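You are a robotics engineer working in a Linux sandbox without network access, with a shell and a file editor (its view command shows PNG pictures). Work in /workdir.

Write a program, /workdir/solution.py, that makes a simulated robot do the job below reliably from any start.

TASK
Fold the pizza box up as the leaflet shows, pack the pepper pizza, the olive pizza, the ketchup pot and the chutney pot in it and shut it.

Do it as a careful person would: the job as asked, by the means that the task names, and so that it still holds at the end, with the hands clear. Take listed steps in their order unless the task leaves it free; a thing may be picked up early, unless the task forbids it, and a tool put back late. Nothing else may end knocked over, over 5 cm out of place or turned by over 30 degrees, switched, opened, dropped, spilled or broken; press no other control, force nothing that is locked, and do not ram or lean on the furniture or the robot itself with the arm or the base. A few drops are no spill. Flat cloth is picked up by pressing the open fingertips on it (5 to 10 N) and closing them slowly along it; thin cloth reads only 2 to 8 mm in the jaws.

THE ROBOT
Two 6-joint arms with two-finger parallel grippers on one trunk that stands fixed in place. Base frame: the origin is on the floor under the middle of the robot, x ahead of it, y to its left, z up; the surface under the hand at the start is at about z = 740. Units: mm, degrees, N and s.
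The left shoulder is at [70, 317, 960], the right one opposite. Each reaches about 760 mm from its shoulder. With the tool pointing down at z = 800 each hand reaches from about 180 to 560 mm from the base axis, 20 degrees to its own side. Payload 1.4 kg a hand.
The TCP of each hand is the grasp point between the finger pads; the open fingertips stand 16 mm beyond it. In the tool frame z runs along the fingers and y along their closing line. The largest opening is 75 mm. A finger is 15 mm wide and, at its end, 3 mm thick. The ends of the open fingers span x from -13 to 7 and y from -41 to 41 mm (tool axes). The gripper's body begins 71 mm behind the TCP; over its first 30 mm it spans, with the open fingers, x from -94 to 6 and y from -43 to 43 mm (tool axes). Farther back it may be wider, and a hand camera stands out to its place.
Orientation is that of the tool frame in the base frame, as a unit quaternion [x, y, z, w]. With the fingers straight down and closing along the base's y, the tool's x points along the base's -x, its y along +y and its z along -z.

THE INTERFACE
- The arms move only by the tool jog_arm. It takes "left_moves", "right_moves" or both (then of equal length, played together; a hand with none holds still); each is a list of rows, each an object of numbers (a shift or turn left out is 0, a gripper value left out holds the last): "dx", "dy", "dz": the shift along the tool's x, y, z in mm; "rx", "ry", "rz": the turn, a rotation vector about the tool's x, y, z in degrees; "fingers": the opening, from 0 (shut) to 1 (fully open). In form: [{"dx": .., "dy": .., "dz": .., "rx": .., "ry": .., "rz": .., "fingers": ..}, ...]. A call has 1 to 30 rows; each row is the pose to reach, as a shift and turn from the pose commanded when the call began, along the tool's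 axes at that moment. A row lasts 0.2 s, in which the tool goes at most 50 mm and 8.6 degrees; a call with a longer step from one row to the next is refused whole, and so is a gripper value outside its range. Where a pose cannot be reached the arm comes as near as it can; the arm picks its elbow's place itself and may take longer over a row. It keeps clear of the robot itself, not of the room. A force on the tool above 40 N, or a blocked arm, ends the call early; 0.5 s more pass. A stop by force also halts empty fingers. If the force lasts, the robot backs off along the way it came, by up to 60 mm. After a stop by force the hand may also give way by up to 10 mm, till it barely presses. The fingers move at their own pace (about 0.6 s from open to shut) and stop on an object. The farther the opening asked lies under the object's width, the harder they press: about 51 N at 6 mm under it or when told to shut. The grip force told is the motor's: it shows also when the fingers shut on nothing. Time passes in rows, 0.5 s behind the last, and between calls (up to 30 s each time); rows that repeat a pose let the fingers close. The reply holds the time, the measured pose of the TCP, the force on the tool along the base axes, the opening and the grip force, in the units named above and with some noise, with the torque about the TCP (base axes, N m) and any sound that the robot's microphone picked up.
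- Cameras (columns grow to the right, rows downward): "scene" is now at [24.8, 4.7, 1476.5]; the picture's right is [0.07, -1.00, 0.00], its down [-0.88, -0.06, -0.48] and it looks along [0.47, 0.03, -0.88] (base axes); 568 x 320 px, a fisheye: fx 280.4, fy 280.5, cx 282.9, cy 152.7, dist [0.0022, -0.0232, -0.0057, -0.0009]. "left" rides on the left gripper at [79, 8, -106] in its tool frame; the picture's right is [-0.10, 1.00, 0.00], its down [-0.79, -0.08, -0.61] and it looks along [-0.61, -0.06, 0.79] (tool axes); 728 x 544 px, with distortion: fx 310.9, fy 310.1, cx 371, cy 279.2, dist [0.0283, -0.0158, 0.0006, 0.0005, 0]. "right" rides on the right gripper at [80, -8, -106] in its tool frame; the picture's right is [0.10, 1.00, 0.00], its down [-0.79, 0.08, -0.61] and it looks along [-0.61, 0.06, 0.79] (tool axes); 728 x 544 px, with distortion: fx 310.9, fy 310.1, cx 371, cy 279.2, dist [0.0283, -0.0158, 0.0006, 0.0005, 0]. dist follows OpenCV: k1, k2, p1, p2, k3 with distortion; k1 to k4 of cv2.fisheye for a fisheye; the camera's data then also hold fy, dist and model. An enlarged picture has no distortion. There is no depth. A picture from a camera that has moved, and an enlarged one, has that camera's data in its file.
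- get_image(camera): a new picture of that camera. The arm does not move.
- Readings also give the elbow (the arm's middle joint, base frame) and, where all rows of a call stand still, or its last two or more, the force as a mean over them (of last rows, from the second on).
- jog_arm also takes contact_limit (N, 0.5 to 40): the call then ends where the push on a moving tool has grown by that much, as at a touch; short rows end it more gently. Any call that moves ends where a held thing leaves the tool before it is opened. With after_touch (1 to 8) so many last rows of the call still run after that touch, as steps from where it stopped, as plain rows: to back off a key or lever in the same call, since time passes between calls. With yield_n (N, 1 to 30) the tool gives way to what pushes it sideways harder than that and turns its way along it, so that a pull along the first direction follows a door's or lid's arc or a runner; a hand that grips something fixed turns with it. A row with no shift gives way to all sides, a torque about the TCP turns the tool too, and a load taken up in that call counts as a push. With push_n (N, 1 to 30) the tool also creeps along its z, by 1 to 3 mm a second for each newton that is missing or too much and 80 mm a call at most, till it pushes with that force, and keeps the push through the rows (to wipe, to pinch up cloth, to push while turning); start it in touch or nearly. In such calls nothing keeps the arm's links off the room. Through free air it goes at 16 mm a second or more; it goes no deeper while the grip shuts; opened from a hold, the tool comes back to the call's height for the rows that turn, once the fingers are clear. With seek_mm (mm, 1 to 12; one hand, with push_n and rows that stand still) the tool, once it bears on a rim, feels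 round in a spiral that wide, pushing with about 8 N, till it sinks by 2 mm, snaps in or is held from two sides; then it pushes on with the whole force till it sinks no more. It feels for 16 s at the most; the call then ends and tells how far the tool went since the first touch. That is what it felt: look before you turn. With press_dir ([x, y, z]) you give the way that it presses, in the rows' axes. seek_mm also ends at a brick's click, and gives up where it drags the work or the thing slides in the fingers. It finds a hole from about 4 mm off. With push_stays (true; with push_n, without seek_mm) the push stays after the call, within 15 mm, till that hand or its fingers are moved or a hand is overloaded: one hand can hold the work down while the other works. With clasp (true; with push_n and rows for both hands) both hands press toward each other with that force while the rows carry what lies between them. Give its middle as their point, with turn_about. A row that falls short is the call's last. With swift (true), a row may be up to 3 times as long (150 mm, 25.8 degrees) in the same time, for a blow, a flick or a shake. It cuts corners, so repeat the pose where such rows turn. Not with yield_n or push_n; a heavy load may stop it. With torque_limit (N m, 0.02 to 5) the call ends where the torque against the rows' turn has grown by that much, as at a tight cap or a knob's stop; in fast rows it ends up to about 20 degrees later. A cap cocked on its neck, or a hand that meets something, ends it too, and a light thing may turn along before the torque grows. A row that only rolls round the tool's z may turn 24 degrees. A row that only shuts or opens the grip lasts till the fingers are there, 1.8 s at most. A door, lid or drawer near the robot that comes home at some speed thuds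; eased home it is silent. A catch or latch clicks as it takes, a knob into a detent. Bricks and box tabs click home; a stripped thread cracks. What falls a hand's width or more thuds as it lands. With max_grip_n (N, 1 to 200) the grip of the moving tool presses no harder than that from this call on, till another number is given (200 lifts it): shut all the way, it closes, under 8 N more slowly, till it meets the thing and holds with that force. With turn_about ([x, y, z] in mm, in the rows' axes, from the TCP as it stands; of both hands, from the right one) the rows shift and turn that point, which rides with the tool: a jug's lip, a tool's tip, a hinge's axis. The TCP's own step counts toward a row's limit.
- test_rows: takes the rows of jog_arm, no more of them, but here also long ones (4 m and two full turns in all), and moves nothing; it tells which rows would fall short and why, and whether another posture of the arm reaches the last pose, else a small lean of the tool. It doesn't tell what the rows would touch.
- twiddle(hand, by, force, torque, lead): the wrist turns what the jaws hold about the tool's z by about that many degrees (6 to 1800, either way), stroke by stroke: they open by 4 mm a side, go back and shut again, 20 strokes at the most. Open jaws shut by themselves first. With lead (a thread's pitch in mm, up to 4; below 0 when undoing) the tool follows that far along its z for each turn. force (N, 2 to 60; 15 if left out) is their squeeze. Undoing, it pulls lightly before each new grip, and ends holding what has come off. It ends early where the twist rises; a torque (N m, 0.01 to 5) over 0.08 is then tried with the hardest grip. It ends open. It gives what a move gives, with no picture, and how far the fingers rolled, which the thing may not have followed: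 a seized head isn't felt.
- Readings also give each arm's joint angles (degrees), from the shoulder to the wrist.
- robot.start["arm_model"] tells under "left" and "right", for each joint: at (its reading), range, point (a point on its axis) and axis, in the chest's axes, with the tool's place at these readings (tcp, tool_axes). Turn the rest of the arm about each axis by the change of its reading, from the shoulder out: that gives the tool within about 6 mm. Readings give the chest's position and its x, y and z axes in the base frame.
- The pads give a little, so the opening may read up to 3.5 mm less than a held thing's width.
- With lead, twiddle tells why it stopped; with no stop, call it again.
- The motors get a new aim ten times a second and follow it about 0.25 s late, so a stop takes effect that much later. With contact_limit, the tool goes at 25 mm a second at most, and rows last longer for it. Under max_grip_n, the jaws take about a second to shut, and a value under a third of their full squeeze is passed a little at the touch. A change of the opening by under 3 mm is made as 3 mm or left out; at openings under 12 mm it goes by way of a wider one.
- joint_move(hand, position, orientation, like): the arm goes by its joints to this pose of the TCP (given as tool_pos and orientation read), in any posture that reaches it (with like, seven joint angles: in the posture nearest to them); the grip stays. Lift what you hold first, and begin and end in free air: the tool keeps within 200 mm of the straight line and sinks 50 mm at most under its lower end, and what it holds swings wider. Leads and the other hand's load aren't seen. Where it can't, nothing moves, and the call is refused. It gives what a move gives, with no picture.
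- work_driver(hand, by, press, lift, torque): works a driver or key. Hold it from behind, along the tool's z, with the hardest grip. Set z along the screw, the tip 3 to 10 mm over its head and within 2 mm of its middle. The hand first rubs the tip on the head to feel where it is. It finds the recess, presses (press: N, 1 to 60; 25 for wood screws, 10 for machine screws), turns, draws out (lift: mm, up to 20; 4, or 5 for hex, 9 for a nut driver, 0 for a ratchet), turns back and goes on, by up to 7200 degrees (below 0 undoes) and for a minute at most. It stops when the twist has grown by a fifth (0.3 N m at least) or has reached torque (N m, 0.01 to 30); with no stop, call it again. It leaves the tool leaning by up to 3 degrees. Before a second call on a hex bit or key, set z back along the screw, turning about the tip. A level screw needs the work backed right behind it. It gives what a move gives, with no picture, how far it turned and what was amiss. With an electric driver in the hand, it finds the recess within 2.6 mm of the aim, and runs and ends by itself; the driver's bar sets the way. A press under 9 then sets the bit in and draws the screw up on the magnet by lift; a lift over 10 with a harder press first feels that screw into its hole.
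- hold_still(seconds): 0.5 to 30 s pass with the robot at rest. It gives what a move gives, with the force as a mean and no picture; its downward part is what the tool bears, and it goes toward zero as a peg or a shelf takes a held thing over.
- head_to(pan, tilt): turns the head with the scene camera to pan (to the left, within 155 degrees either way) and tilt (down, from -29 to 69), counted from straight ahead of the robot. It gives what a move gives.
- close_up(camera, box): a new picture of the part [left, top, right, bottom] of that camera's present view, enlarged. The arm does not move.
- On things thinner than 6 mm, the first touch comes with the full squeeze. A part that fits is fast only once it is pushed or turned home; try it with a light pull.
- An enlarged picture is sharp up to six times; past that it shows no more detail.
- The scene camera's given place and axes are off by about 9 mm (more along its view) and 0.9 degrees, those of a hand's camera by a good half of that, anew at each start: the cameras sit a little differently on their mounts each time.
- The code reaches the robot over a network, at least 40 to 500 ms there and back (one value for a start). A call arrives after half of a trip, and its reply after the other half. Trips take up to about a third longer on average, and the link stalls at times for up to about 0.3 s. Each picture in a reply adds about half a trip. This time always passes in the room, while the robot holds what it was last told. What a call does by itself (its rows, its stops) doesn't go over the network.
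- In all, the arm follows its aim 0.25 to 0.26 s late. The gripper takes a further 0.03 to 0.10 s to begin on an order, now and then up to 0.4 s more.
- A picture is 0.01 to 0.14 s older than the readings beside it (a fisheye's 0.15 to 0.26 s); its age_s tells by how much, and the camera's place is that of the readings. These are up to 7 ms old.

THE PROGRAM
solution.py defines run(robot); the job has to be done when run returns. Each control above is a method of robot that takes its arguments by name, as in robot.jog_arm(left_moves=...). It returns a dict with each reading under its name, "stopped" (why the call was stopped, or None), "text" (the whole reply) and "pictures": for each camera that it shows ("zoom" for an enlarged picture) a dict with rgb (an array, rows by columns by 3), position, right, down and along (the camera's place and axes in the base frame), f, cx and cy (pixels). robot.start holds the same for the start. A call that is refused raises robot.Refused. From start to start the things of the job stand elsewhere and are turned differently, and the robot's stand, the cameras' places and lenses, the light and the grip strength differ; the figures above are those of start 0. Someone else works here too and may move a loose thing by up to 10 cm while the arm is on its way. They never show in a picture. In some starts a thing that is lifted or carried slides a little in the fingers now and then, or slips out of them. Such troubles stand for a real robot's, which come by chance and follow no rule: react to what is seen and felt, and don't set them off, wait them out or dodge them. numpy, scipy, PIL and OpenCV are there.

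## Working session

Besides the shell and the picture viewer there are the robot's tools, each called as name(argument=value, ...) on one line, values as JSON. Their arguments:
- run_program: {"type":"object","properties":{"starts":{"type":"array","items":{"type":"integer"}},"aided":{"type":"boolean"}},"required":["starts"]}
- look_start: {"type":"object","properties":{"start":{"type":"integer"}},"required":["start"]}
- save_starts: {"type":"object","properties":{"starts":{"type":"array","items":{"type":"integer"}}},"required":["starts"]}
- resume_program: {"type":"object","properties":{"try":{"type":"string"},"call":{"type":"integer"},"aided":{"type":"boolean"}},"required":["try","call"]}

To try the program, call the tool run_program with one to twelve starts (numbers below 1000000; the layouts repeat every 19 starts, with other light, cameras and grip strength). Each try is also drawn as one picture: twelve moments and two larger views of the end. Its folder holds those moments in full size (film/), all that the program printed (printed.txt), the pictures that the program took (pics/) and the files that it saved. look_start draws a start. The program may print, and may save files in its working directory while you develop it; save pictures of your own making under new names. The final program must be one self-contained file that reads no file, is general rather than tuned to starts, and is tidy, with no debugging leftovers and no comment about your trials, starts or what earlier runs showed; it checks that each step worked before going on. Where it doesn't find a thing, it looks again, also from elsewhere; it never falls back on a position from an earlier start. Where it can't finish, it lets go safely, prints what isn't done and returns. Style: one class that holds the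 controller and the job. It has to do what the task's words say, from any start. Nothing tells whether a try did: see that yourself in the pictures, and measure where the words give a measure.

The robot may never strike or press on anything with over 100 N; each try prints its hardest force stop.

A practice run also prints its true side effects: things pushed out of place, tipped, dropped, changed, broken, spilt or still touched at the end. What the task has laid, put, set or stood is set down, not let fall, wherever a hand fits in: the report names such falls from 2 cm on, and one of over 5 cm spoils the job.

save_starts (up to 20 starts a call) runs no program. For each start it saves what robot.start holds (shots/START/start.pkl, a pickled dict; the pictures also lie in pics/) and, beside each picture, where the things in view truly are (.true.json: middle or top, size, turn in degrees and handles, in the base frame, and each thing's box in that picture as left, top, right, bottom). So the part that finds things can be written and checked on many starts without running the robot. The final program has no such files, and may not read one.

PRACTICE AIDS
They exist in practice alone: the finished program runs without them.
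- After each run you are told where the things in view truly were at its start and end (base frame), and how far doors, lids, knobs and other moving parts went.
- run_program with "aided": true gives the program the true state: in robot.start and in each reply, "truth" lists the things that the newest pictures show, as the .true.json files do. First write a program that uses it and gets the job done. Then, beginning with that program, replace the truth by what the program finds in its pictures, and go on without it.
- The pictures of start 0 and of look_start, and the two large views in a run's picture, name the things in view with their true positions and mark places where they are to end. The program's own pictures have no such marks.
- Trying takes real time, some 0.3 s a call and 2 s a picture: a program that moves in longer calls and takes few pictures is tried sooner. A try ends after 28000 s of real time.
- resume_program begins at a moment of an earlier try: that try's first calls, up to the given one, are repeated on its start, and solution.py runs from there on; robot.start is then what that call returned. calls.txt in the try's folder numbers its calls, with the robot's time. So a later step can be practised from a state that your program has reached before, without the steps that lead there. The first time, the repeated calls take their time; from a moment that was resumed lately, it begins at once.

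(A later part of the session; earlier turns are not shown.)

```bash
cd /workdir; cat src/b_arm.py
```

```text
    # ---------------------------------------------------------------- kinematics

    @staticmethod
    def chain(hand, q):
        """The TCP, the tool's axes, and the shoulder, elbow, wrist and roll joints at the joint angles q."""
        s = MIRROR[hand]
        frame = about(2, s * q[..., 0])
        joints = [vec(60, -300 * s, 960) + 20 * frame[..., 0]]
        pitches = np.cumsum(q[..., 1:4], -1) - [0, ELBOW_BEND, 0]
        for i, length in enumerate((UPPER_ARM, FOREARM, WRIST)):
            link = frame @ about(1, pitches[..., i])
            joints.append(joints[-1] + length * link[..., 2])
        axes = link @ about(0, s * (q[..., 4] - 90)) @ about(2, s * q[..., 5])
        return joints[-1] + axes @ WRIST_TO_TCP, axes, joints

    @staticmethod
    def solve(hand, position, axes):
        """The joint angles for a pose of the TCP; out of reach, the arm is stretched toward it."""
        s = MIRROR[hand]
        w = position - axes @ WRIST_TO_TCP - vec(60, -300 * s, 960)
        swing = np.degrees(np.arctan2(w[..., 1], w[..., 0]))
        m = about(2, -swing) @ axes
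        pitch = np.degrees(np.arctan2(m[..., 0, 2], m[..., 2, 2])) % 360
        yaw = np.degrees(np.arcsin(np.clip(-m[..., 1, 2], -1, 1)))
        n = about(0, -yaw) @ about(1, -pitch) @ m
        roll = np.degrees(np.arctan2(n[..., 1, 0], n[..., 0, 0]))
        c, sn = cos_sin(pitch)
        r, z = np.hypot(w[..., 0], w[..., 1]) - 20 - WRIST * sn, w[..., 2] - WRIST * c
        bend = np.arccos(np.clip((r * r + z * z - UPPER_ARM ** 2 - FOREARM ** 2) / (2 * UPPER_ARM * FOREARM), -1, 1))
        shoulder = np.degrees(np.arctan2(r, z) - np.arctan2(FOREARM * np.sin(bend), UPPER_ARM + FOREARM * np.cos(bend)))
        elbow = np.degrees(bend) + ELBOW_BEND
        return np.stack([s * swing, shoulder, elbow, pitch - shoulder - elbow, 90 + s * yaw, s * roll], -1)

    def joint_margin(self, hand, q):
        q = q - self.offsets[hand]
        return np.minimum(q - JOINT_MIN, JOINT_MAX - q).min(-1)

    def read_pose(self, hand):
        return vec(*self.reading[hand + '_tool_pos']), Rotation.from_quat(self.reading[hand + '_orientation']).as_matrix()

    def joints(self, hand):
        """The true joint angles, by the readings and the calibration."""
        return self.solve(hand, *self.read_pose(hand)) + self.offsets[hand]

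    def aimed_joints(self, hand):
        return self.solve(hand, *self.aim[hand]) + self.offsets[hand] - self.trim[hand]

    def pose(self, hand):
        return self.chain(hand, self.joints(hand))[:2]

    def force(self, hand):
        return vec(*self.reading[hand + '_contact_force'])

    def spring(self, hand, q, point, force):
        """How far the soft joints must be aimed past q for a point of the tool to push with this force."""
        position, axes, _ = self.chain(hand, q + np.vstack([np.zeros(6), 0.01 * np.eye(6)]))
        moved = position + axes @ point
        torque = (moved[1:] - moved[0]) @ force / np.radians(0.01) / 1000
        return np.clip(np.degrees(torque / STIFFNESS), -9.5, 9.5)

    # ---------------------------------------------------------------- motion

    def call(self, control, **arguments):
        reply = getattr(self.robot, control)(**arguments)
        if 'left_tool_pos' in reply:
            self.reading = reply
        self.heard += str(reply.get('heard', ''))
        return reply

    def play(self, paths, **options):
        """Plays rows of true joint angles and opening (7 numbers each), for one hand or for both together.
        Gives why it ended early, or None, and the number of rows that are done."""
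        count = max(len(path) for path in paths.values())
        for first in range(0, count, 30):
            moves, ends = {}, {}
            for hand, path in paths.items():
                rows = np.asarray(path)[np.minimum(np.arange(first, min(first + 30, count)), len(path) - 1)]
                position, axes, _ = self.chain(hand, rows[:, :6] - self.offsets[hand] + self.trim[hand])
                origin, frame = self.aim[hand]
                values = np.c_[(position - origin) @ frame, turn_vector(frame.T @ axes), np.clip(rows[:, 6] / OPEN, 0, 1)]
                moves[hand + '_moves'] = [dict(zip(('dx', 'dy', 'dz', 'rx', 'ry', 'rz', 'fingers'), row))
                                          for row in values.tolist()]
                ends[hand] = (position[-1], axes[-1]), rows[-1, 6]
                self.adrift[hand] |= np.diff(np.r_[self.opening[hand], rows[:, 6]]).max() > 0.5
            reply = self.call('jog_arm', **moves, **options)
            short = [f'{key}: {reply[key]}' for key in reply if 'hand out of reach' in key]
            stopped = reply['stopped'] or ''.join(short)
            for hand, (aim, opening) in ends.items():
                self.aim[hand] = self.read_pose(hand) if stopped else aim
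                self.opening[hand] = opening
                self.adrift[hand] |= bool(short)
            if stopped:
                row = re.search(r'row (\d+)', stopped)
                return stopped, first + (int(row[1]) if row else 0)
        return None, count

    def anchor(self, hand):
        """Makes sure of the commanded pose, from which the rows count: letting go of a thing shifts it."""
        if not self.adrift[hand]:
            return
        position, axes = self.read_pose(hand)
        try:
            self.call('joint_move', hand=hand, position=position.tolist(), like=self.reading[hand + '_joint angles'],
                      orientation=Rotation.from_matrix(axes).as_quat().tolist())
            self.adrift[hand], self.aim[hand] = False, (position, axes)
        except self.robot.Refused:
            pass

    def rows_through(self, hand, waypoints, step=45.0, spin=8.0):
        """Rows from the present aim through the waypoints, straight in the joints between them."""
        rows = [np.r_[self.aimed_joints(hand), self.opening[hand]]]
        for waypoint in waypoints:
            for count in itertools.count(1):
                part = np.linspace(rows[-1], waypoint, count + 1)
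                position, axes, _ = self.chain(hand, part[:, :6])
                turns = np.linalg.norm(turn_vector(axes[:-1].transpose(0, 2, 1) @ axes[1:]), axis=1)
                if np.linalg.norm(np.diff(position, axis=0), axis=1).max() <= step and turns.max() <= spin:
                    break
            rows += list(part[1:])
        return rows[1:]

    def waypoint(self, hand, place, axes, opening=None, finger=0, force=(0, 0, 0)):
        """Joint angles and opening that put a fingertip (-1, 1, or 0 for between them) at a place, pushing."""
        opening = self.opening[hand] if opening is None else opening
        point = vec(0, finger * opening / 2, TIP)
        q = self.solve(hand, place - axes @ point, axes)
        return np.r_[q + self.spring(hand, q, point, vec(*force)), opening]

    def fingertip(self, hand, finger=0):
        position, axes = self.pose(hand)
        return position + axes @ vec(0, finger * self.reading[hand + '_grip_width'] / 2, TIP)

    def move(self, waypoints, step=12.0, rest=0, holding=False, **options):
        """Moves each hand through its waypoints; a stop by force is trouble. Tells whether a hold has lasted."""
        paths = {hand: self.rows_through(hand, points, step) for hand, points in waypoints.items()}
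        paths = {hand: path + path[-1:] * rest for hand, path in paths.items()}
        for _ in range(3):
            stopped, done = self.play(paths, **options)
            if not stopped or holding and 'left the tool' in stopped:
                return not stopped
            if 'left the tool' not in stopped and 'out of reach' not in stopped:
                break
            paths = {hand: self.rows_through(hand, path[done:] or path[-1:]) for hand, path in paths.items()}
        raise Trouble(f'the arm was stopped: {stopped}')

    def bear_down(self, hand, row, finger, force):
        """Trims the aim till the fingertip presses down with this force."""
        for _ in range(3):
            lacking = force - self.force(hand)[2]
            if abs(lacking) < 3.5:
                break
            self.trim[hand] = self.trim[hand] + self.spring(hand, row[:6], vec(0, finger * row[6] / 2, TIP), -np.clip(lacking, -10, 10) * Z)
            self.move({hand: [row]})

    def settle(self, hand, goal, step=20.0):
        """Goes to a waypoint in free air and trims the aim till the joints have got there."""
        self.anchor(hand)
        self.move({hand: [goal]}, step)
        for _ in range(6):
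            lacking = goal[:6] - self.joints(hand)
            self.trace(hand, lacking, self.chain(hand, goal[:6])[0] - self.pose(hand)[0])
            if np.linalg.norm(self.chain(hand, goal[:6])[0] - self.pose(hand)[0]) < 1.5 and abs(lacking).max() < 1.2:
                break
            self.trim[hand] = np.clip(self.trim[hand] + 0.8 * lacking, -3, 3)
            self.move({hand: [goal]})

    # ---------------------------------------------------------------- keeping clear

    @staticmethod
    def hand_balls(opening):
        fingers = FINGER_BALLS + [0, opening / 2, 0, 0]
        return np.vstack([fingers, fingers * [1, -1, 1, 1], HAND_BALLS])

    def arm_balls(self, hand, q, opening):
        """Middles and radii of balls that fill the hand and the arm."""
        position, axes, (shoulder, elbow, wrist, roll) = self.chain(hand, q)
        balls = self.hand_balls(opening)
        across = unit(np.cross(wrist - elbow, elbow - shoulder))
        knee = elbow + 58 * np.cross(across, wrist - elbow) / FOREARM + 14 * (wrist - elbow) / FOREARM
        links = [roll + 62 * np.cross(across, roll - wrist) / WRIST, (wrist + roll) / 2, wrist, 0.75 * wrist + 0.25 * knee,
                 (wrist + knee) / 2, 0.25 * wrist + 0.75 * knee, knee, elbow, (2 * elbow + shoulder) / 3, (elbow + 2 * shoulder) / 3]
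        middles = position[..., None, :] + balls[:, :3] @ np.swapaxes(axes, -1, -2)
        return np.concatenate([middles, np.stack(links, -2)], -2), np.r_[balls[:, 3], LINK_RADII]

    def room_distance(self, points):
        """Distance from the platform, the leaflet and whatever else stands on the table."""
        distance = box_distance(points, *PLATFORM)
        for origin, yaw, low, high, lean in self.obstacles.values():
            local = (points - origin) @ about(2, yaw)
            d = box_distance(local, low, high)
            if lean:
                c, s = cos_sin(lean)
                d = np.maximum(d, local[..., 2] * s - (local[..., 1] - low[1]) * c)
            distance = np.minimum(distance, d)
        return distance

    def things_distance(self, points, skip=(), things=None):
        """Distance from the tray, the pizzas and the pots."""
        distance = np.full(points.shape[:-1], 1e3)
        for name, pose in (things or self.things).items():
            if name not in skip:
                size = vec(*SIZES[name.split()[-1]])
                origin, frame = self.box_frame(pose)
                local = (points - origin) @ frame
                if name.endswith('pot'):
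                    local[..., 0], local[..., 1] = np.hypot(local[..., 0], local[..., 1]), 0
                distance = np.minimum(distance, box_distance(local, size * [-0.5, -0.5, 0], size * [0.5, 0.5, 1] + FLOOR * Z * (name != 'tray')))
        return distance

    def card_distance(self, points, angles, skip=()):
        """Distance of points in the box frame from the box's panels."""
        distance = np.full(points.shape[:-1], 1e3)
        for name, (axes, shift) in self.panel_frames(angles).items():
            if name not in skip:
                outline = np.array(PANELS[name][3])
                low, high = np.r_[outline.min(0), 0], np.r_[outline.max(0), CARD]
                distance = np.minimum(distance, box_distance((points - shift) @ axes, low, high))
        return distance

    @staticmethod
    def gap(first, second):
        """The least distance between two sets of balls."""
        (a, ra), (b, rb) = first, second
        squares = (a * a).sum(-1)[..., :, None] + (b * b).sum(-1)[..., None, :] - 2 * a @ np.swapaxes(b, -1, -2)
        return (np.sqrt(np.maximum(squares, 0)) - ra[:, None] - rb).min((-1, -2))

    def clearance(self, hand, q, opening):
        """How far the arm stays from everything at these joint angles, beyond what the other arm needs."""
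        middles, radii = self.arm_balls(hand, q, opening)
        other = self.arm_balls(OTHER[hand], self.joints(OTHER[hand]), self.opening[OTHER[hand]])
        distance = np.minimum(self.room_distance(middles), np.minimum(self.things_distance(middles), middles[..., 2] - TABLE) - 12)
        if self.box is None:
            distance = np.minimum(distance, middles[..., 2] - TABLE - 100)
        else:
            distance = np.minimum(distance, self.card_distance(self.in_box(middles), self.angles) - 12)
        return np.minimum((distance - radii).min(-1), self.gap((middles, radii), other) - 25)

    def route(self, hand, goal, opening):
        """Waypoints through free air to the goal's joint angles."""
        ends = np.array([self.aimed_joints(hand), goal])
        width = max(opening, self.opening[hand])
        at_ends = self.clearance(hand, ends, width)
        places = self.chain(hand, ends)[0]
        even = np.linspace(0, 1, 10)[1:]
        shares = np.array([even ** 1.7, even, even, 1 - (1 - even) ** 1.7])[..., None]

        def shortfalls(vias):
            corners = np.concatenate([np.tile(ends[0], (len(vias), 1, 1)), vias, np.tile(goal, (len(vias), 1, 1))], 1)
            steps = np.diff(corners, axis=1)
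            q = corners[:, :-1, None] + steps[:, :, None] * shares
            away = np.linalg.norm(self.chain(hand, q)[0][..., None, :] - places, axis=-1)
            wanted = np.minimum((at_ends - 3 + 0.2 * away).min(-1), 30)
            return np.maximum(wanted - self.clearance(hand, q, width), 0), np.linalg.norm(steps, axis=-1)

        best = ends[0] + (goal - ends[0]) * vec(0.2, 0.5, 0.8)[:, None]
        if shortfalls(best[None])[0].max() == 0:
            return [goal]
        for number in range(24):
            noise = self.random.normal(size=(30, 3, 6)) + self.random.normal(size=(30, 1, 6))
            vias = best + noise * [8, 10, 12, 14, 10, 10] * self.random.uniform(0.1, 1.3, (30, 1, 1))
            vias[0], vias[1:8, :, 1] = best, vias[1:8, :, 1] - (15 if number == 0 else 0)
            vias = np.clip(vias, JOINT_MIN + self.offsets[hand] + 4, JOINT_MAX + self.offsets[hand] - 4)
            lacking, lengths = shortfalls(vias)
            worst = lacking.max((1, 2))
            chosen = np.argmin(30 * worst + (lacking.mean(2) * lengths).sum(1) + lengths.sum(1))
            best = vias[chosen]
            if worst[chosen] < number / 4:
                break
        if worst[chosen] > 20:
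            raise Trouble(f'no free way for the {hand} arm')
        return list(best) + [goal]

    def travel(self, hand, goal, rest=0):
        """Goes through free air to a waypoint."""
        self.trim[hand] = np.zeros(6)
        self.anchor(hand)
        self.move({hand: [np.r_[q, goal[6]] for q in self.route(hand, goal[:6], goal[6])]}, 45, rest)

    def park(self, *hands):
        for hand in hands:
            if abs(self.aimed_joints(hand) - PARKED).max() > 8:
                self.travel(hand, np.r_[PARKED, OPEN])

    # ---------------------------------------------------------------- the box's shape

    def box_frame(self, box=None):
        box = self.box if box is None else box
        return np.concatenate([box[..., :2], np.full(box.shape[:-1] + (1,), TABLE)], -1), about(2, box[..., 2])

    def in_box(self, points):
        origin, axes = self.box_frame()
        return (points - origin) @ axes

    def in_room(self, points):
        origin, axes = self.box_frame()
        return origin + np.asarray(points, float) @ axes.T

    @staticmethod
    def panel_frames(angles):
        """For each panel, the turn and shift that take it from the flat blank to its folded place."""
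        frames = {'base': (np.eye(3), np.zeros(3))}
        for name, (parent, crease, axis, _) in PANELS.items():
            if parent:
                axes, shift = frames[parent]
                pivot, fold = vec(*crease, CARD / 2), turn(axis * angles[name])
                frames[name] = axes @ fold, shift + axes @ (pivot - fold @ pivot)
        return frames

    @staticmethod
    def rim_points(spacing=5.0):
        """Points along the cut edges of the flat blank: their panels, places and outward directions."""
        names, places, outward = [], [], []
        loops = [(name, panel[3], 1) for name, panel in PANELS.items()] + [('base', SLOT, -1), ('base', mirrored(SLOT), -1)]
        for name, outline, sign in loops:
            for a, b in zip(np.array(outline), np.roll(outline, -1, 0)):
                count = max(1, int(np.linalg.norm(b - a) / spacing))
                points = a + (b - a) * (np.arange(count)[:, None] + 0.5) / count
                normal = sign * unit(b - a)[::-1] * [1, -1]
                joined = np.any([inside(panel[3], points + 0.7 * normal) for other, panel in PANELS.items() if other != name], 0)
                for point in points[~joined]:
                    names.append(name)
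                    places.append(np.r_[point, CARD / 2])
                    outward.append(np.r_[normal, 0])
        return np.array(names), np.array(places), np.array(outward)
```

```bash
cd /workdir; cat src/c_see.py src/d_plan.py src/e_fold.py
```

```text
    # ---------------------------------------------------------------- pictures

    def picture(self, camera):
        """A hand camera's picture without distortion, and with the camera's calibrated place."""
        raw = self.call('get_image', camera=camera)['pictures'][camera]
        lens = vec([raw['f'], 0, raw['cx']], [0, raw['fy'], raw['cy']], [0, 0, 1])
        position, axes = self.read_pose(camera)
        view = {'rgb': cv2.undistort(raw['rgb'], lens, np.array(raw['dist'])), 'camera': camera,
                'f': vec(raw['f'], raw['fy']), 'c': vec(raw['cx'], raw['cy']),
                'q': self.solve(camera, position, axes), 'opening': self.reading[camera + '_grip_width'],
                'given': ((raw['position'] - position) @ axes, axes.T @ vec(raw['right'], raw['down'], raw['along']).T)}
        view['position'], view['axes'] = self.camera_pose(view, self.offsets[camera], self.mounts[camera])
        return view

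    def camera_pose(self, view, offsets, mount):
        position, axes = view['given'][0] + mount[:3], turn(mount[3:]) @ view['given'][1]
        if view['camera'] == 'scene':
            return position, axes
        tcp, tool, _ = self.chain(view['camera'], view['q'] + offsets)
        return tcp + tool @ position, tool @ axes

    @staticmethod
    def project(view, points, slack=None):
        """Pixels and depths of points; the slack shifts and turns the camera."""
        position, axes = view['position'], view['axes']
        if slack is not None:
            position, axes = position + slack[..., None, :3], turn(slack[..., 3:]) @ axes
        local = (points - position) @ axes
        depth = np.maximum(local[..., 2], 1e-3)
        if 'fisheye' not in view:
            return local[..., :2] / depth[..., None] * view['f'] + view['c'], depth
        aside = np.hypot(local[..., 0], local[..., 1]) + 1e-9
        angle = np.arctan2(aside, local[..., 2])
        radius = angle * np.polyval(np.r_[view['fisheye'][::-1], 1], angle ** 2)
        return local[..., :2] * (radius / aside)[..., None] * view['f'] + view['c'], depth

    @staticmethod
    def sample(image, pixels, order=1, outside=0.0):
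        return map_coordinates(image, [pixels[..., 1], pixels[..., 0]], order=order, cval=outside)

    def fit_flat(self, view, spread):
        """Fits a camera's shift and turn to the outline of the flat blank. Gives them, their weights and the
        number of outline points that agree."""
        _, places, outward = self.rim
        origin, frame = self.box_frame()
        points, normals = origin + (places + CARD / 2 * Z) @ frame.T, outward @ frame.T
        rgb = view['rgb'].astype(np.float32)
        blue = cv2.GaussianBlur(rgb[..., 2], (0, 0), 0.7)
        dark = cv2.morphologyEx((rgb.max(2) < 0.45 * np.percentile(blue, 85)).astype(np.uint8), cv2.MORPH_OPEN, np.ones((9, 9)))
        hidden = cv2.dilate(dark, np.ones((9, 9)))
        size = vec(*blue.shape[::-1])

        def outline(slack, every=1):
            pixels, depth = self.project(view, points[::every], slack)
            along = unit(self.project(view, points[::every] + np.cross(Z, normals[::every]), slack)[0] - pixels + 1e-9)
            across = np.stack([-along[..., 1], along[..., 0]], -1)
            return pixels, along, across, (depth > 30) & ((pixels > 5) & (pixels < size - 5)).all(-1)

        def refine(slack):
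            for reach in (20, 14, 9, 6, 4, 3):
                pixels, along, across, seen = outline(slack)
                steps = np.arange(-reach - 1, reach + 1.1, 0.5)
                line = pixels[:, None] + across[:, None] * steps[:, None]
                profile = np.mean([self.sample(blue, line + shift * along[:, None]) for shift in (-2, 0, 2)], 0)
                drop = (profile[:, :-4] - profile[:, 4:]) * (self.sample(hidden, line[:, 2:-2], 0, 1) == 0)
                steps = steps[2:-2]
                best = np.argmax(np.minimum(drop, 60) * np.exp(-(steps / reach) ** 2 / 2) + 0.05 * drop, 1)
                peak = drop[np.arange(len(best)), best]
                seen &= peak > 15
                weight = np.maximum(drop - peak[:, None] / 2, 0) * (abs(steps - steps[best][:, None]) < 2.1)
                target = (pixels * across).sum(1) + weight @ steps / (weight.sum(1) + 1e-9)
                for _ in range(5):
                    trials = slack + np.vstack([np.zeros(6), 0.01 * np.eye(6)])
                    errors = (self.project(view, points[seen], trials)[0] * across[seen]).sum(-1) - target[seen]
                    slopes = (errors[1:] - errors[0]) / 0.01
                    trust = 1 / (1 + (errors[0] / max(reach / 5, 0.7)) ** 2) ** 2
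                    prior = np.diag(1.5 * reach / spread ** 2)
                    weights = slopes * trust @ slopes.T
                    slack = slack - np.linalg.solve(weights + prior, slopes * trust @ errors[0] + prior @ slack)
            return slack, weights, int((abs(errors[0]) < 1).sum())

        guesses = self.random.normal(size=(2500, 6)) * spread * self.random.uniform(0.3, 1.2, (2500, 1))
        pixels, _, across, seen = outline(guesses, 4)
        soft = cv2.GaussianBlur(blue, (0, 0), 4)
        drop = self.sample(soft, pixels - 7 * across) - self.sample(soft, pixels + 7 * across)
        score = (np.clip(drop, -15, 45) * seen * (self.sample(hidden, pixels, 0, 1) == 0)).sum(1)
        return max((refine(guess) for guess in guesses[np.argsort(-score)[:4]]), key=lambda fit: fit[2])

    def fingertip_pixels(self, views):
        """Where the tips of the open fingers show: they stay dark in all pictures of that hand."""
        grey = np.max([view['rgb'].mean(2) for view in views], 0).astype(np.float32)
        tcp, tool, _ = self.chain(views[-1]['camera'], views[-1]['q'] + self.offsets[views[-1]['camera']])
        found = []
        for pixel in self.project(views[-1], tcp + vec([7, -39, TIP], [7, 39, TIP]) @ tool.T)[0]:
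            left, top = pixel.astype(int) - 36
            window = cv2.resize(grey[top:top + 86, left:left + 72], None, fx=4, fy=4, interpolation=cv2.INTER_CUBIC)
            dark = window < (np.percentile(window[-60:], 15) + np.percentile(window, 70)) / 2
            labels = cv2.connectedComponents(cv2.morphologyEx(dark.astype(np.uint8), cv2.MORPH_OPEN, np.ones((9, 9))))[1]
            rows, columns = np.nonzero(labels == 1 + np.bincount(labels[-8:].ravel(), minlength=2)[1:].argmax())
            if len(rows) == 0 or rows.min() == 0:
                return None
            found.append([left + (columns[rows < rows.min() + 10].mean() + 0.5) / 4 - 0.5, top + rows.min() / 4 - 0.5])
        return np.array(found)

    def hand_errors(self, fits, tips, offsets, mount, box):
        """Weighted misfits of a hand's calibration with its pictures of the blank."""
        errors = [offsets / [1.5, 1.5, 2, 3, 3, 3], mount / [5, 5, 6, 0.5, 0.5, 0.5]]
        origin, frame = self.box_frame(box)
        for view, position, axes, whiten in fits:
            p, r = self.camera_pose(view, offsets, mount)
            errors.append(whiten @ np.r_[p - origin - frame @ position, turn_vector(r @ (frame @ axes).T)])
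        if tips is not None:
            camera = dict(view, position=view['given'][0] + mount[:3], axes=turn(mount[3:]) @ view['given'][1])
            errors.append((self.project(camera, vec([7, -39, TIP], [7, 39, TIP]))[0] - tips).ravel() / 0.7)
        return np.concatenate(errors)

    def measure_camera(self, view, spread):
        """A camera's pose in the box frame, by the flat blank, or None."""
        slack, weights, agreeing = self.fit_flat(view, spread)
        if agreeing < 90:
            return None
        scatter = 4 * np.linalg.inv(weights + 1e-4 * np.eye(6)) + np.diag(vec(1.2, 1.2, 1.2, 0.25, 0.25, 0.25) ** 2)
        axes = self.box_frame()[1].T @ turn(slack[3:]) @ view['axes']
        return view, self.in_box(view['position'] + slack[:3]), axes, np.linalg.inv(np.linalg.cholesky(scatter))

    def lookouts(self, hand, count):
        """Unlike postures from which the hand's camera sees much of the blank."""
        n = 1500
        places = self.in_room(self.random.uniform([-170, -260, 90], [170, 200, 150], (n, 3)))
        tilts = self.random.uniform(-38, 38, (n, 3)) * [1, 1, 0]
        axes = turn(tilts) @ about(2, self.random.uniform(-180, 180, n)) @ np.diag([-1.0, 1, -1])
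        q = self.solve(hand, places, axes)
        keep = (self.joint_margin(hand, q) > 10) & (self.clearance(hand, q, OPEN) > 45)
        q, places, axes = q[keep], places[keep], axes[keep]
        outline = self.in_room(self.rim[1][::6])
        outline = outline[outline[:, 0] > PLATFORM[1, 0]]
        local = ((outline - places[:, None]) @ axes - [80, 0, -106]) @ about(1, -37.7)
        seen = ((abs(local[..., 1]) < 1.1 * local[..., 2]) & (local[..., 0] < 0.85 * local[..., 2])
                & (local[..., 0] > -0.15 * local[..., 2]) & (local[..., 2] < 420)).sum(1)
        q = q[np.argsort(-seen)[:max(len(q) // 3, count)]]
        chosen = [q[0]]
        while len(chosen) < min(count, len(q)):
            distances = np.linalg.norm((q[:, None] - np.array(chosen)) * [1.5, 1.5, 1.5, 1, 1, 0.6], axis=-1)
            chosen.append(q[distances.min(1).argmax()])
        return sorted(chosen, key=lambda posture: posture[5])

    def calibrate_hand(self, hand):
        """Finds the hand's joint offsets and its camera's mount from pictures of the flat blank."""
        views, fits, tips = [], [], None
        for q in self.lookouts(hand, 6):
            self.travel(hand, np.r_[q, OPEN], rest=2)
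            views.append(self.picture(hand))
            fit = self.measure_camera(views[-1], vec(14, 14, 12, 2.6, 2.6, 2.6) * (1, 0.7, 0.5)[min(len(fits), 2)])
            if fit:
                fits.append(fit)
                tips = self.fingertip_pixels(views) if len(views) > 2 else None
                values = least_squares(lambda v: self.hand_errors(fits, tips, v[:6], v[6:], self.box), np.zeros(12),
                                       loss='soft_l1', f_scale=2).x
                self.offsets[hand], self.mounts[hand] = values[:6], values[6:]
        if len(fits) < 3:
            raise Trouble(f'the {hand} camera does not make out the blank')
        return fits, tips

    # ---------------------------------------------------------------- choosing hands and postures

    @staticmethod
    def tool_axes(push, back=0.0, lean=0.0, flip=1):
        """Fingers down and closing along the way of the push; leaning back from that way, and sideways."""
        upright = np.stack([np.cross(flip * push, -Z), flip * push, -Z], 1)
        return turn(back * np.cross(push, Z)) @ upright @ about(1, lean)

    @staticmethod
    def option(axes, places, opening, finger=0, cost=0.0, **more):
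        """One way to do a step: the places that a fingertip passes in the box frame, with the tool's axes."""
        places = np.array(places, float)
        axes = np.broadcast_to(axes, (len(places), 3, 3))
        return dict(axes=axes, tcp=places - axes @ vec(0, finger * opening / 2, TIP), opening=opening,
                    finger=finger, cost=cost, **more)

    def clear_of_card(self, options, angles, skip, wanted=8.0):
        """The options in which the hand keeps off the panels that it isn't meant to touch."""
        balls = self.hand_balls(options[0]['opening'])
        middles = np.array([o['tcp'][:, None] + balls[:, :3] @ o['axes'].transpose(0, 2, 1) for o in options])
        distance = (self.card_distance(middles, angles, skip) - balls[:, 3]).min((1, 2))
        return [dict(o, cost=o['cost'] + max(wanted - d, 0) / wanted) for o, d in zip(options, distance) if d > 0]

    @staticmethod
    def tightness(room, least, ample):
        """The cost of having little room."""
        return np.where(room > least, 5 * np.maximum((ample - room) / (ample - least), 0) ** 3, np.inf)

    def rate(self, hand, options, boxes, avoid=None):
        """The cost of each option for a hand, with the box at each of these places; and the joint angles."""
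        origin, frame = self.box_frame(boxes)
        frame = frame[:, None, None]
        tcp = origin[:, None, None] + apply(frame, [o['tcp'] for o in options])
        q = self.solve(hand, tcp, frame @ np.array([o['axes'] for o in options]))
        margin = self.joint_margin(hand, q).min(-1)
        usable = (margin > 1) & (abs(np.diff(q[..., 5])).max(-1, initial=0) < 150)
        middles, radii = self.arm_balls(hand, q[usable], options[0]['opening'])
        room = np.full(margin.shape, -1.0)
        avoid = self.loose_things() if avoid is None else avoid
        near = self.things_distance(middles, [name for name in self.things if name not in avoid]) + 8
        guarded = box_distance(self.arm_balls(hand, q[usable] - self.offsets[hand], options[0]['opening'])[0], *PLATFORM) - 14
        room[usable] = (np.minimum(self.room_distance(middles), np.minimum(near, guarded)) - radii).min((-1, -2))
        cost = [o['cost'] for o in options] + self.tightness(margin, 1, 15) + self.tightness(room, 4, 26)
        if 'foot' in options[0]:
            feet = origin[:, None] + apply(frame[:, 0], [o['foot'] for o in options])
            cost = cost + self.tightness(self.table_room(feet), 6, 25)
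        return cost, q

    def choose(self, works, holds, boxes, fares, hands=HANDS):
        """The cheapest place for the box, with an option for the working hand and one for the other."""
        best = (np.inf,)
        for hand in hands:
            work_cost, work_q = self.rate(hand, works, boxes)
            order = np.argsort(work_cost.min(1) + fares)[:60]
            order = order[np.isfinite(work_cost[order].min(1))]
            if len(order) == 0:
                continue
            if holds is None:
                n, i = order[0], work_cost[order[0]].argmin()
                best = min(best, (fares[n] + work_cost[n, i], boxes[n], dict(works[i], hand=hand), None), key=lambda plan: plan[0])
                continue
            hold_cost, hold_q = self.rate(OTHER[hand], holds, boxes[order])
            bound = work_cost[order].min(1) + hold_cost.min(1) + fares[order]
            for m in np.argsort(bound)[:16]:
                if bound[m] >= best[0]:
                    break
                n = order[m]
                i, j = (np.argsort(cost)[:min(50, np.isfinite(cost).sum())] for cost in (work_cost[n], hold_cost[m]))
                gap = self.gap(self.arm_balls(hand, work_q[n, i][:, None], works[0]['opening']),
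                               self.arm_balls(OTHER[hand], hold_q[m, j][None, :, -1:], holds[0]['opening'])).min(-1)
                total = fares[n] + work_cost[n, i][:, None] + hold_cost[m, j] + self.tightness(gap, 18, 60)
                a, b = np.unravel_index(total.argmin(), total.shape)
                if total[a, b] < best[0]:
                    best = (total[a, b], boxes[n], dict(works[i[a]], hand=hand), dict(holds[j[b]], hand=OTHER[hand]))
        return best

    def hold_options(self, spots, angles):
        """Ways to press the base on the table with the shut fingers."""
        options = []
        tilts = [(0, 0)] + list(itertools.product((20, 36), range(0, 360, 45)))
        for spot, (tilt, toward), roll in itertools.product(spots, tilts, range(0, 360, 60)):
            axes = turn(tilt * vec(*cos_sin(toward), 0)) @ about(2, roll) @ np.diag([-1.0, 1, -1])
            options.append(self.option(axes, [vec(*spot[:2], CARD + 60), vec(*spot[:2], CARD)], 0, cost=spot[2] + (tilt / 50) ** 2, spot=vec(*spot[:2], CARD), foot=vec(*spot[:2], 0)))
        return self.clear_of_card(options, angles, ['base'] + [name for name in angles if self.lies_flat(name, angles)])

    def lies_flat(self, name, angles):
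        return name == 'base' or (abs(angles[name]) < 8 and self.lies_flat(PANELS[name][0], angles))

    # ---------------------------------------------------------------- strokes

    def on_panel(self, name, point, **changes):
        """Where a point of the flat blank lies in the box frame, with some creases at other angles."""
        angles = dict(self.angles, **{key.replace('_', ' '): value for key, value in changes.items()})
        axes, shift = self.panel_frames(angles)[name]
        return shift + axes @ vec(*point)

    def stroke(self, way, place, force=(0, 0, 0), opening=None, axes=None):
        """The waypoint for the working fingertip of an option at a place in the box frame, or in the option's own."""
        origin, frame = self.box_frame(way.get('frame'))
        return self.waypoint(way['hand'], origin + frame @ place, frame @ (way['axes'][0] if axes is None else axes),
                             way['opening'] if opening is None else opening, way['finger'], frame @ vec(*force))

    def felt(self, way):
        """Where the working fingertip is, in the box frame."""
        return self.in_box(self.fingertip(way['hand'], way['finger']))

    def press(self, hold):
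        """Presses the base on the table."""
        hand, spot = hold['hand'], hold['spot']
        self.settle(hand, self.stroke(hold, spot + 10 * Z))
        self.move({hand: [self.stroke(hold, spot - 3 * Z)]}, 5)
        spot = self.felt(hold)
        self.move({hand: [self.stroke(hold, spot, -force * Z) for force in (8, 16, 24)]}, 8)
        self.bear_down(hand, self.stroke(hold, spot, -24 * Z), 0, 23)
        self.st('hold', hand)

    def let_up(self, hold):
        spot = self.felt(hold)
        self.move({hold['hand']: [self.stroke(hold, spot, -6 * Z), self.stroke(hold, spot + 8 * Z), self.stroke(hold, spot + 68 * Z)]}, 20)

    def ear_pose(self, ear, flip, lean, angle, side):
        """The place between the fingertips and the tool's axes that hold an ear at these angles of its own and of its side."""
        sign, end = SIDES[ear.split()[0]], 1 if 'back' in ear else -1
        axes, shift = self.panel_frames({**self.angles, ear: angle, PANELS[ear][0]: side})[ear]
        grasp = np.stack([flip * end * Y, np.cross(-sign * X, flip * end * Y), -sign * X], 1) @ about(1, -flip * lean)
        return shift + axes @ vec(sign * 131, end * (93.1 + 40 - lean / 8), CARD / 2), axes @ grasp

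    def ear_options(self, ear):
        """Ways to take an ear from above and turn it in, all the way or a part of it."""
        options, start = [], self.angles[ear]
        grasps = [(1, 0), (1, 14), (1, 28), (-1, -24), (-1, -12), (-1, 0), (-1, 12), (-1, 24)]
        for (flip, lean), askew, (most, cost) in itertools.product(grasps, (0, 24), ((145, 0), (132, 0.6), (100, 1.4), (80, 1.8))):
            if most > 100 or start < 30:
                above = self.ear_pose(ear, flip, lean, start, 86)[0] + 50 * Z
                places, axes = zip(*[self.ear_pose(ear, flip, lean, angle, 86) for angle in np.linspace(start + askew, most, 5)])
                options.append(self.option(np.array([axes[0], *axes]), [above, *places], 44, cost=cost + (lean / 40) ** 2 + askew / 80,
                                           flip=flip, lean=lean, most=most, askew=askew))
        return options

    def fold_ear(self, way, ear):
        hand, side, most = way['hand'], self.angles[PANELS[ear][0]], way['most']

        def hold(angle, side, opening, height=0.0, askew=0.0):
            place = self.ear_pose(ear, way['flip'], way['lean'], angle, side)[0]
            axes = self.ear_pose(ear, way['flip'], way['lean'], angle + askew, side)[1]
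            return self.stroke(way, place + height * Z, opening=opening, axes=axes)

        start, upright = self.angles[ear], max(side, 84)
        self.settle(hand, hold(start, side, 44, 30, way['askew']))
        self.move({hand: [hold(start, side, 44, 0, way['askew']), hold(start, side, 16, 0, way['askew']),
                          hold(start + way['askew'], upright, 0)]}, 10, rest=4, max_grip_n=25)
        self.st('grip', hand)
        start += way['askew']
        for part in np.array_split(np.linspace(start, most, 24), 3):
            self.move({hand: [hold(angle, upright, 0) for angle in part]}, 12)
            self.st(f'ear {part[-1]:.0f}', hand)
        self.snap()
        self.call('hold_still', seconds=20 if most == 132 else 8)
        rest = 0.62 * most
        self.move({hand: [hold(angle, upright, 0) for angle in np.linspace(most, rest, 10)] + [hold(rest, upright, 30)] * 3 + [hold(rest, upright, 30, 55)]}, 15)
        self.st('rest', hand)

    def front_options(self):
        """Ways to raise the front wall with one finger and to fold its inner wall down with the other."""
        path = [(-185, 95, 0), (-185, 35, 0), (-155, 80, -18), (-152, 2, 14), (-98, 45, 14), (-98, 45, 40), (-98, 22, 0), (-98, 75, 0)]
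        return [self.option([self.tool_axes(Y, back, lean, flip) for _, _, back in path], [(x, y, z) for y, z, _ in path], OPEN, -flip,
                            (lean / 45) ** 2 + abs(x) / 100, x=x, lean=lean, flip=flip)
                for x, lean, flip in itertools.product((-20, 0, 20), (-30, -15, 0, 15, 30), (1, -1))]

    def lift_front(self, way):
        """Pulls the front wall off the table by the upright inner wall."""
        hand, wall = way['hand'], self.angles['front wall']
        slope = wall + self.angles['wall top']

        def hold(share, opening, height=0.0):
            angle, upright = wall + share * (56 - wall), slope + share * (108 - slope)
            place = self.on_panel('inner wall', (way['x'], -178, CARD / 2), front_wall=angle, wall_top=upright - angle)
            axes = self.tool_axes(Y, np.clip(90 - upright, -18, 14), way['lean'], way['flip'])
            return self.stroke(dict(way, finger=0), place + height * Z, opening=opening, axes=axes)

        self.settle(hand, hold(0, 50, 35))
        self.move({hand: [hold(0, 50), hold(0, 16), hold(0, 0)]}, 10, rest=4, max_grip_n=30)
        self.st('grip', hand)
        self.move({hand: [hold(share, 0) for share in np.linspace(0, 1, 12)]}, 8, rest=2)
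        self.st('lifted', hand)
        self.move({hand: [hold(share, 0) for share in np.linspace(1, 0.5, 5)] + [hold(0.5, 40)] * 3 + [hold(0.5, 40, 40)]}, 10)
        self.st('rest', hand)

    def lock_front(self, way):
        hand, x = way['hand'], way['x']

        def spot(y, z, back, opening=OPEN, push=0.0, down=0.0, asked=None):
            axes = self.tool_axes(Y, back, way['lean'], way['flip'])
            row = self.stroke(way, vec(x, y, z), push * Y, opening, axes)
            row[:6] += self.spring(hand, row[:6], vec(0, -way['finger'] * opening / 2, TIP), -down * Z)
            return np.r_[row[:6], opening if asked is None else asked]

        def behind(angle):
            _, y, z = self.on_panel('front wall', (0, -152, -1), front_wall=angle)
            height = min(z - 4, 16)
            return spot(y + height * 0.25, min(z - height + max(angle - 70, 0) / 2, 45), 14, push=2 + angle / 30)

        wall = self.angles['front wall']
        _, y, z = self.on_panel('front wall', (0, -152, -1))
        self.move({hand: [spot(y - 12, 75, 14)]}, 20)
        self.settle(hand, spot(y - 12, z + 15, 14))
        self.move({hand: [spot(y - 12, max(z - 16, 1), 14)]}, 10)
        self.move({hand: [behind(angle) for angle in np.linspace(wall, 90, 12)]}, 8)
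        self.st('wall', hand, way['finger'])
        self.move({hand: [spot(-98.1, 44, back, push=5) for back in (20, 27, 34, 40)]}, 8)
        self.st('tilted', hand, way['finger'])
        self.snap()
        rows = []
        for slope, back, radius in ((36, 40, 33), (20, 34, 33), (0, 23, 33), (-20, 15, 33), (-35, 11, 34), (-50, 7, 36), (-60, 3, 39)):
            c, s = cos_sin(slope)
            ahead, z = 8.2 + radius * c - 1.5 * s, 52 + radius * s + 1.5 * c + (4 if slope > 30 else 0)
            tilt = cos_sin(back)
            rows += [spot(-98.1, z - ahead * tilt[1] / tilt[0], back, ahead / tilt[0], 4, 6 * c * (slope < 10))] * 2
        self.move({hand: rows}, 6, max_grip_n=200)
        self.st('down', hand, way['finger']); self.st('   B', hand, -way['finger'])
        self.heard = ''
        for height in (14, 11, 8):
            self.move({hand: [spot(-98.1, height, 0, 28, 3)]}, 6, max_grip_n=200)
            self.move({hand: [spot(-98.1, height, 0, 12, 3, 0, 0)]}, 4, rest=6)
            self.st('pinch', hand, way['finger'])
            if self.reading[hand + '_grip_width'] < 12:
                self.move({hand: [spot(-98.1, height, 0, 10, 0, 0, 0)]}, rest=10, max_grip_n=4)
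                self.st('eased', hand, way['finger'])
                if 'click' not in self.heard:
                    self.move({hand: [spot(-98.1, height - 3, 0, 10, 0, 8, 0)]}, 3, rest=4, max_grip_n=8)
                    self.st('dragged', hand, way['finger'])
            if 'click' in self.heard:
                break
        self.move({hand: [spot(-98.1 - gap, 14, 0, 10 + 2 * gap) for gap in (5, 10, 15)] + [spot(-113, 80, 0, 40)]}, 15, max_grip_n=200)
        self.st('rest', hand, way['finger'])
        return 'click' in self.heard
```

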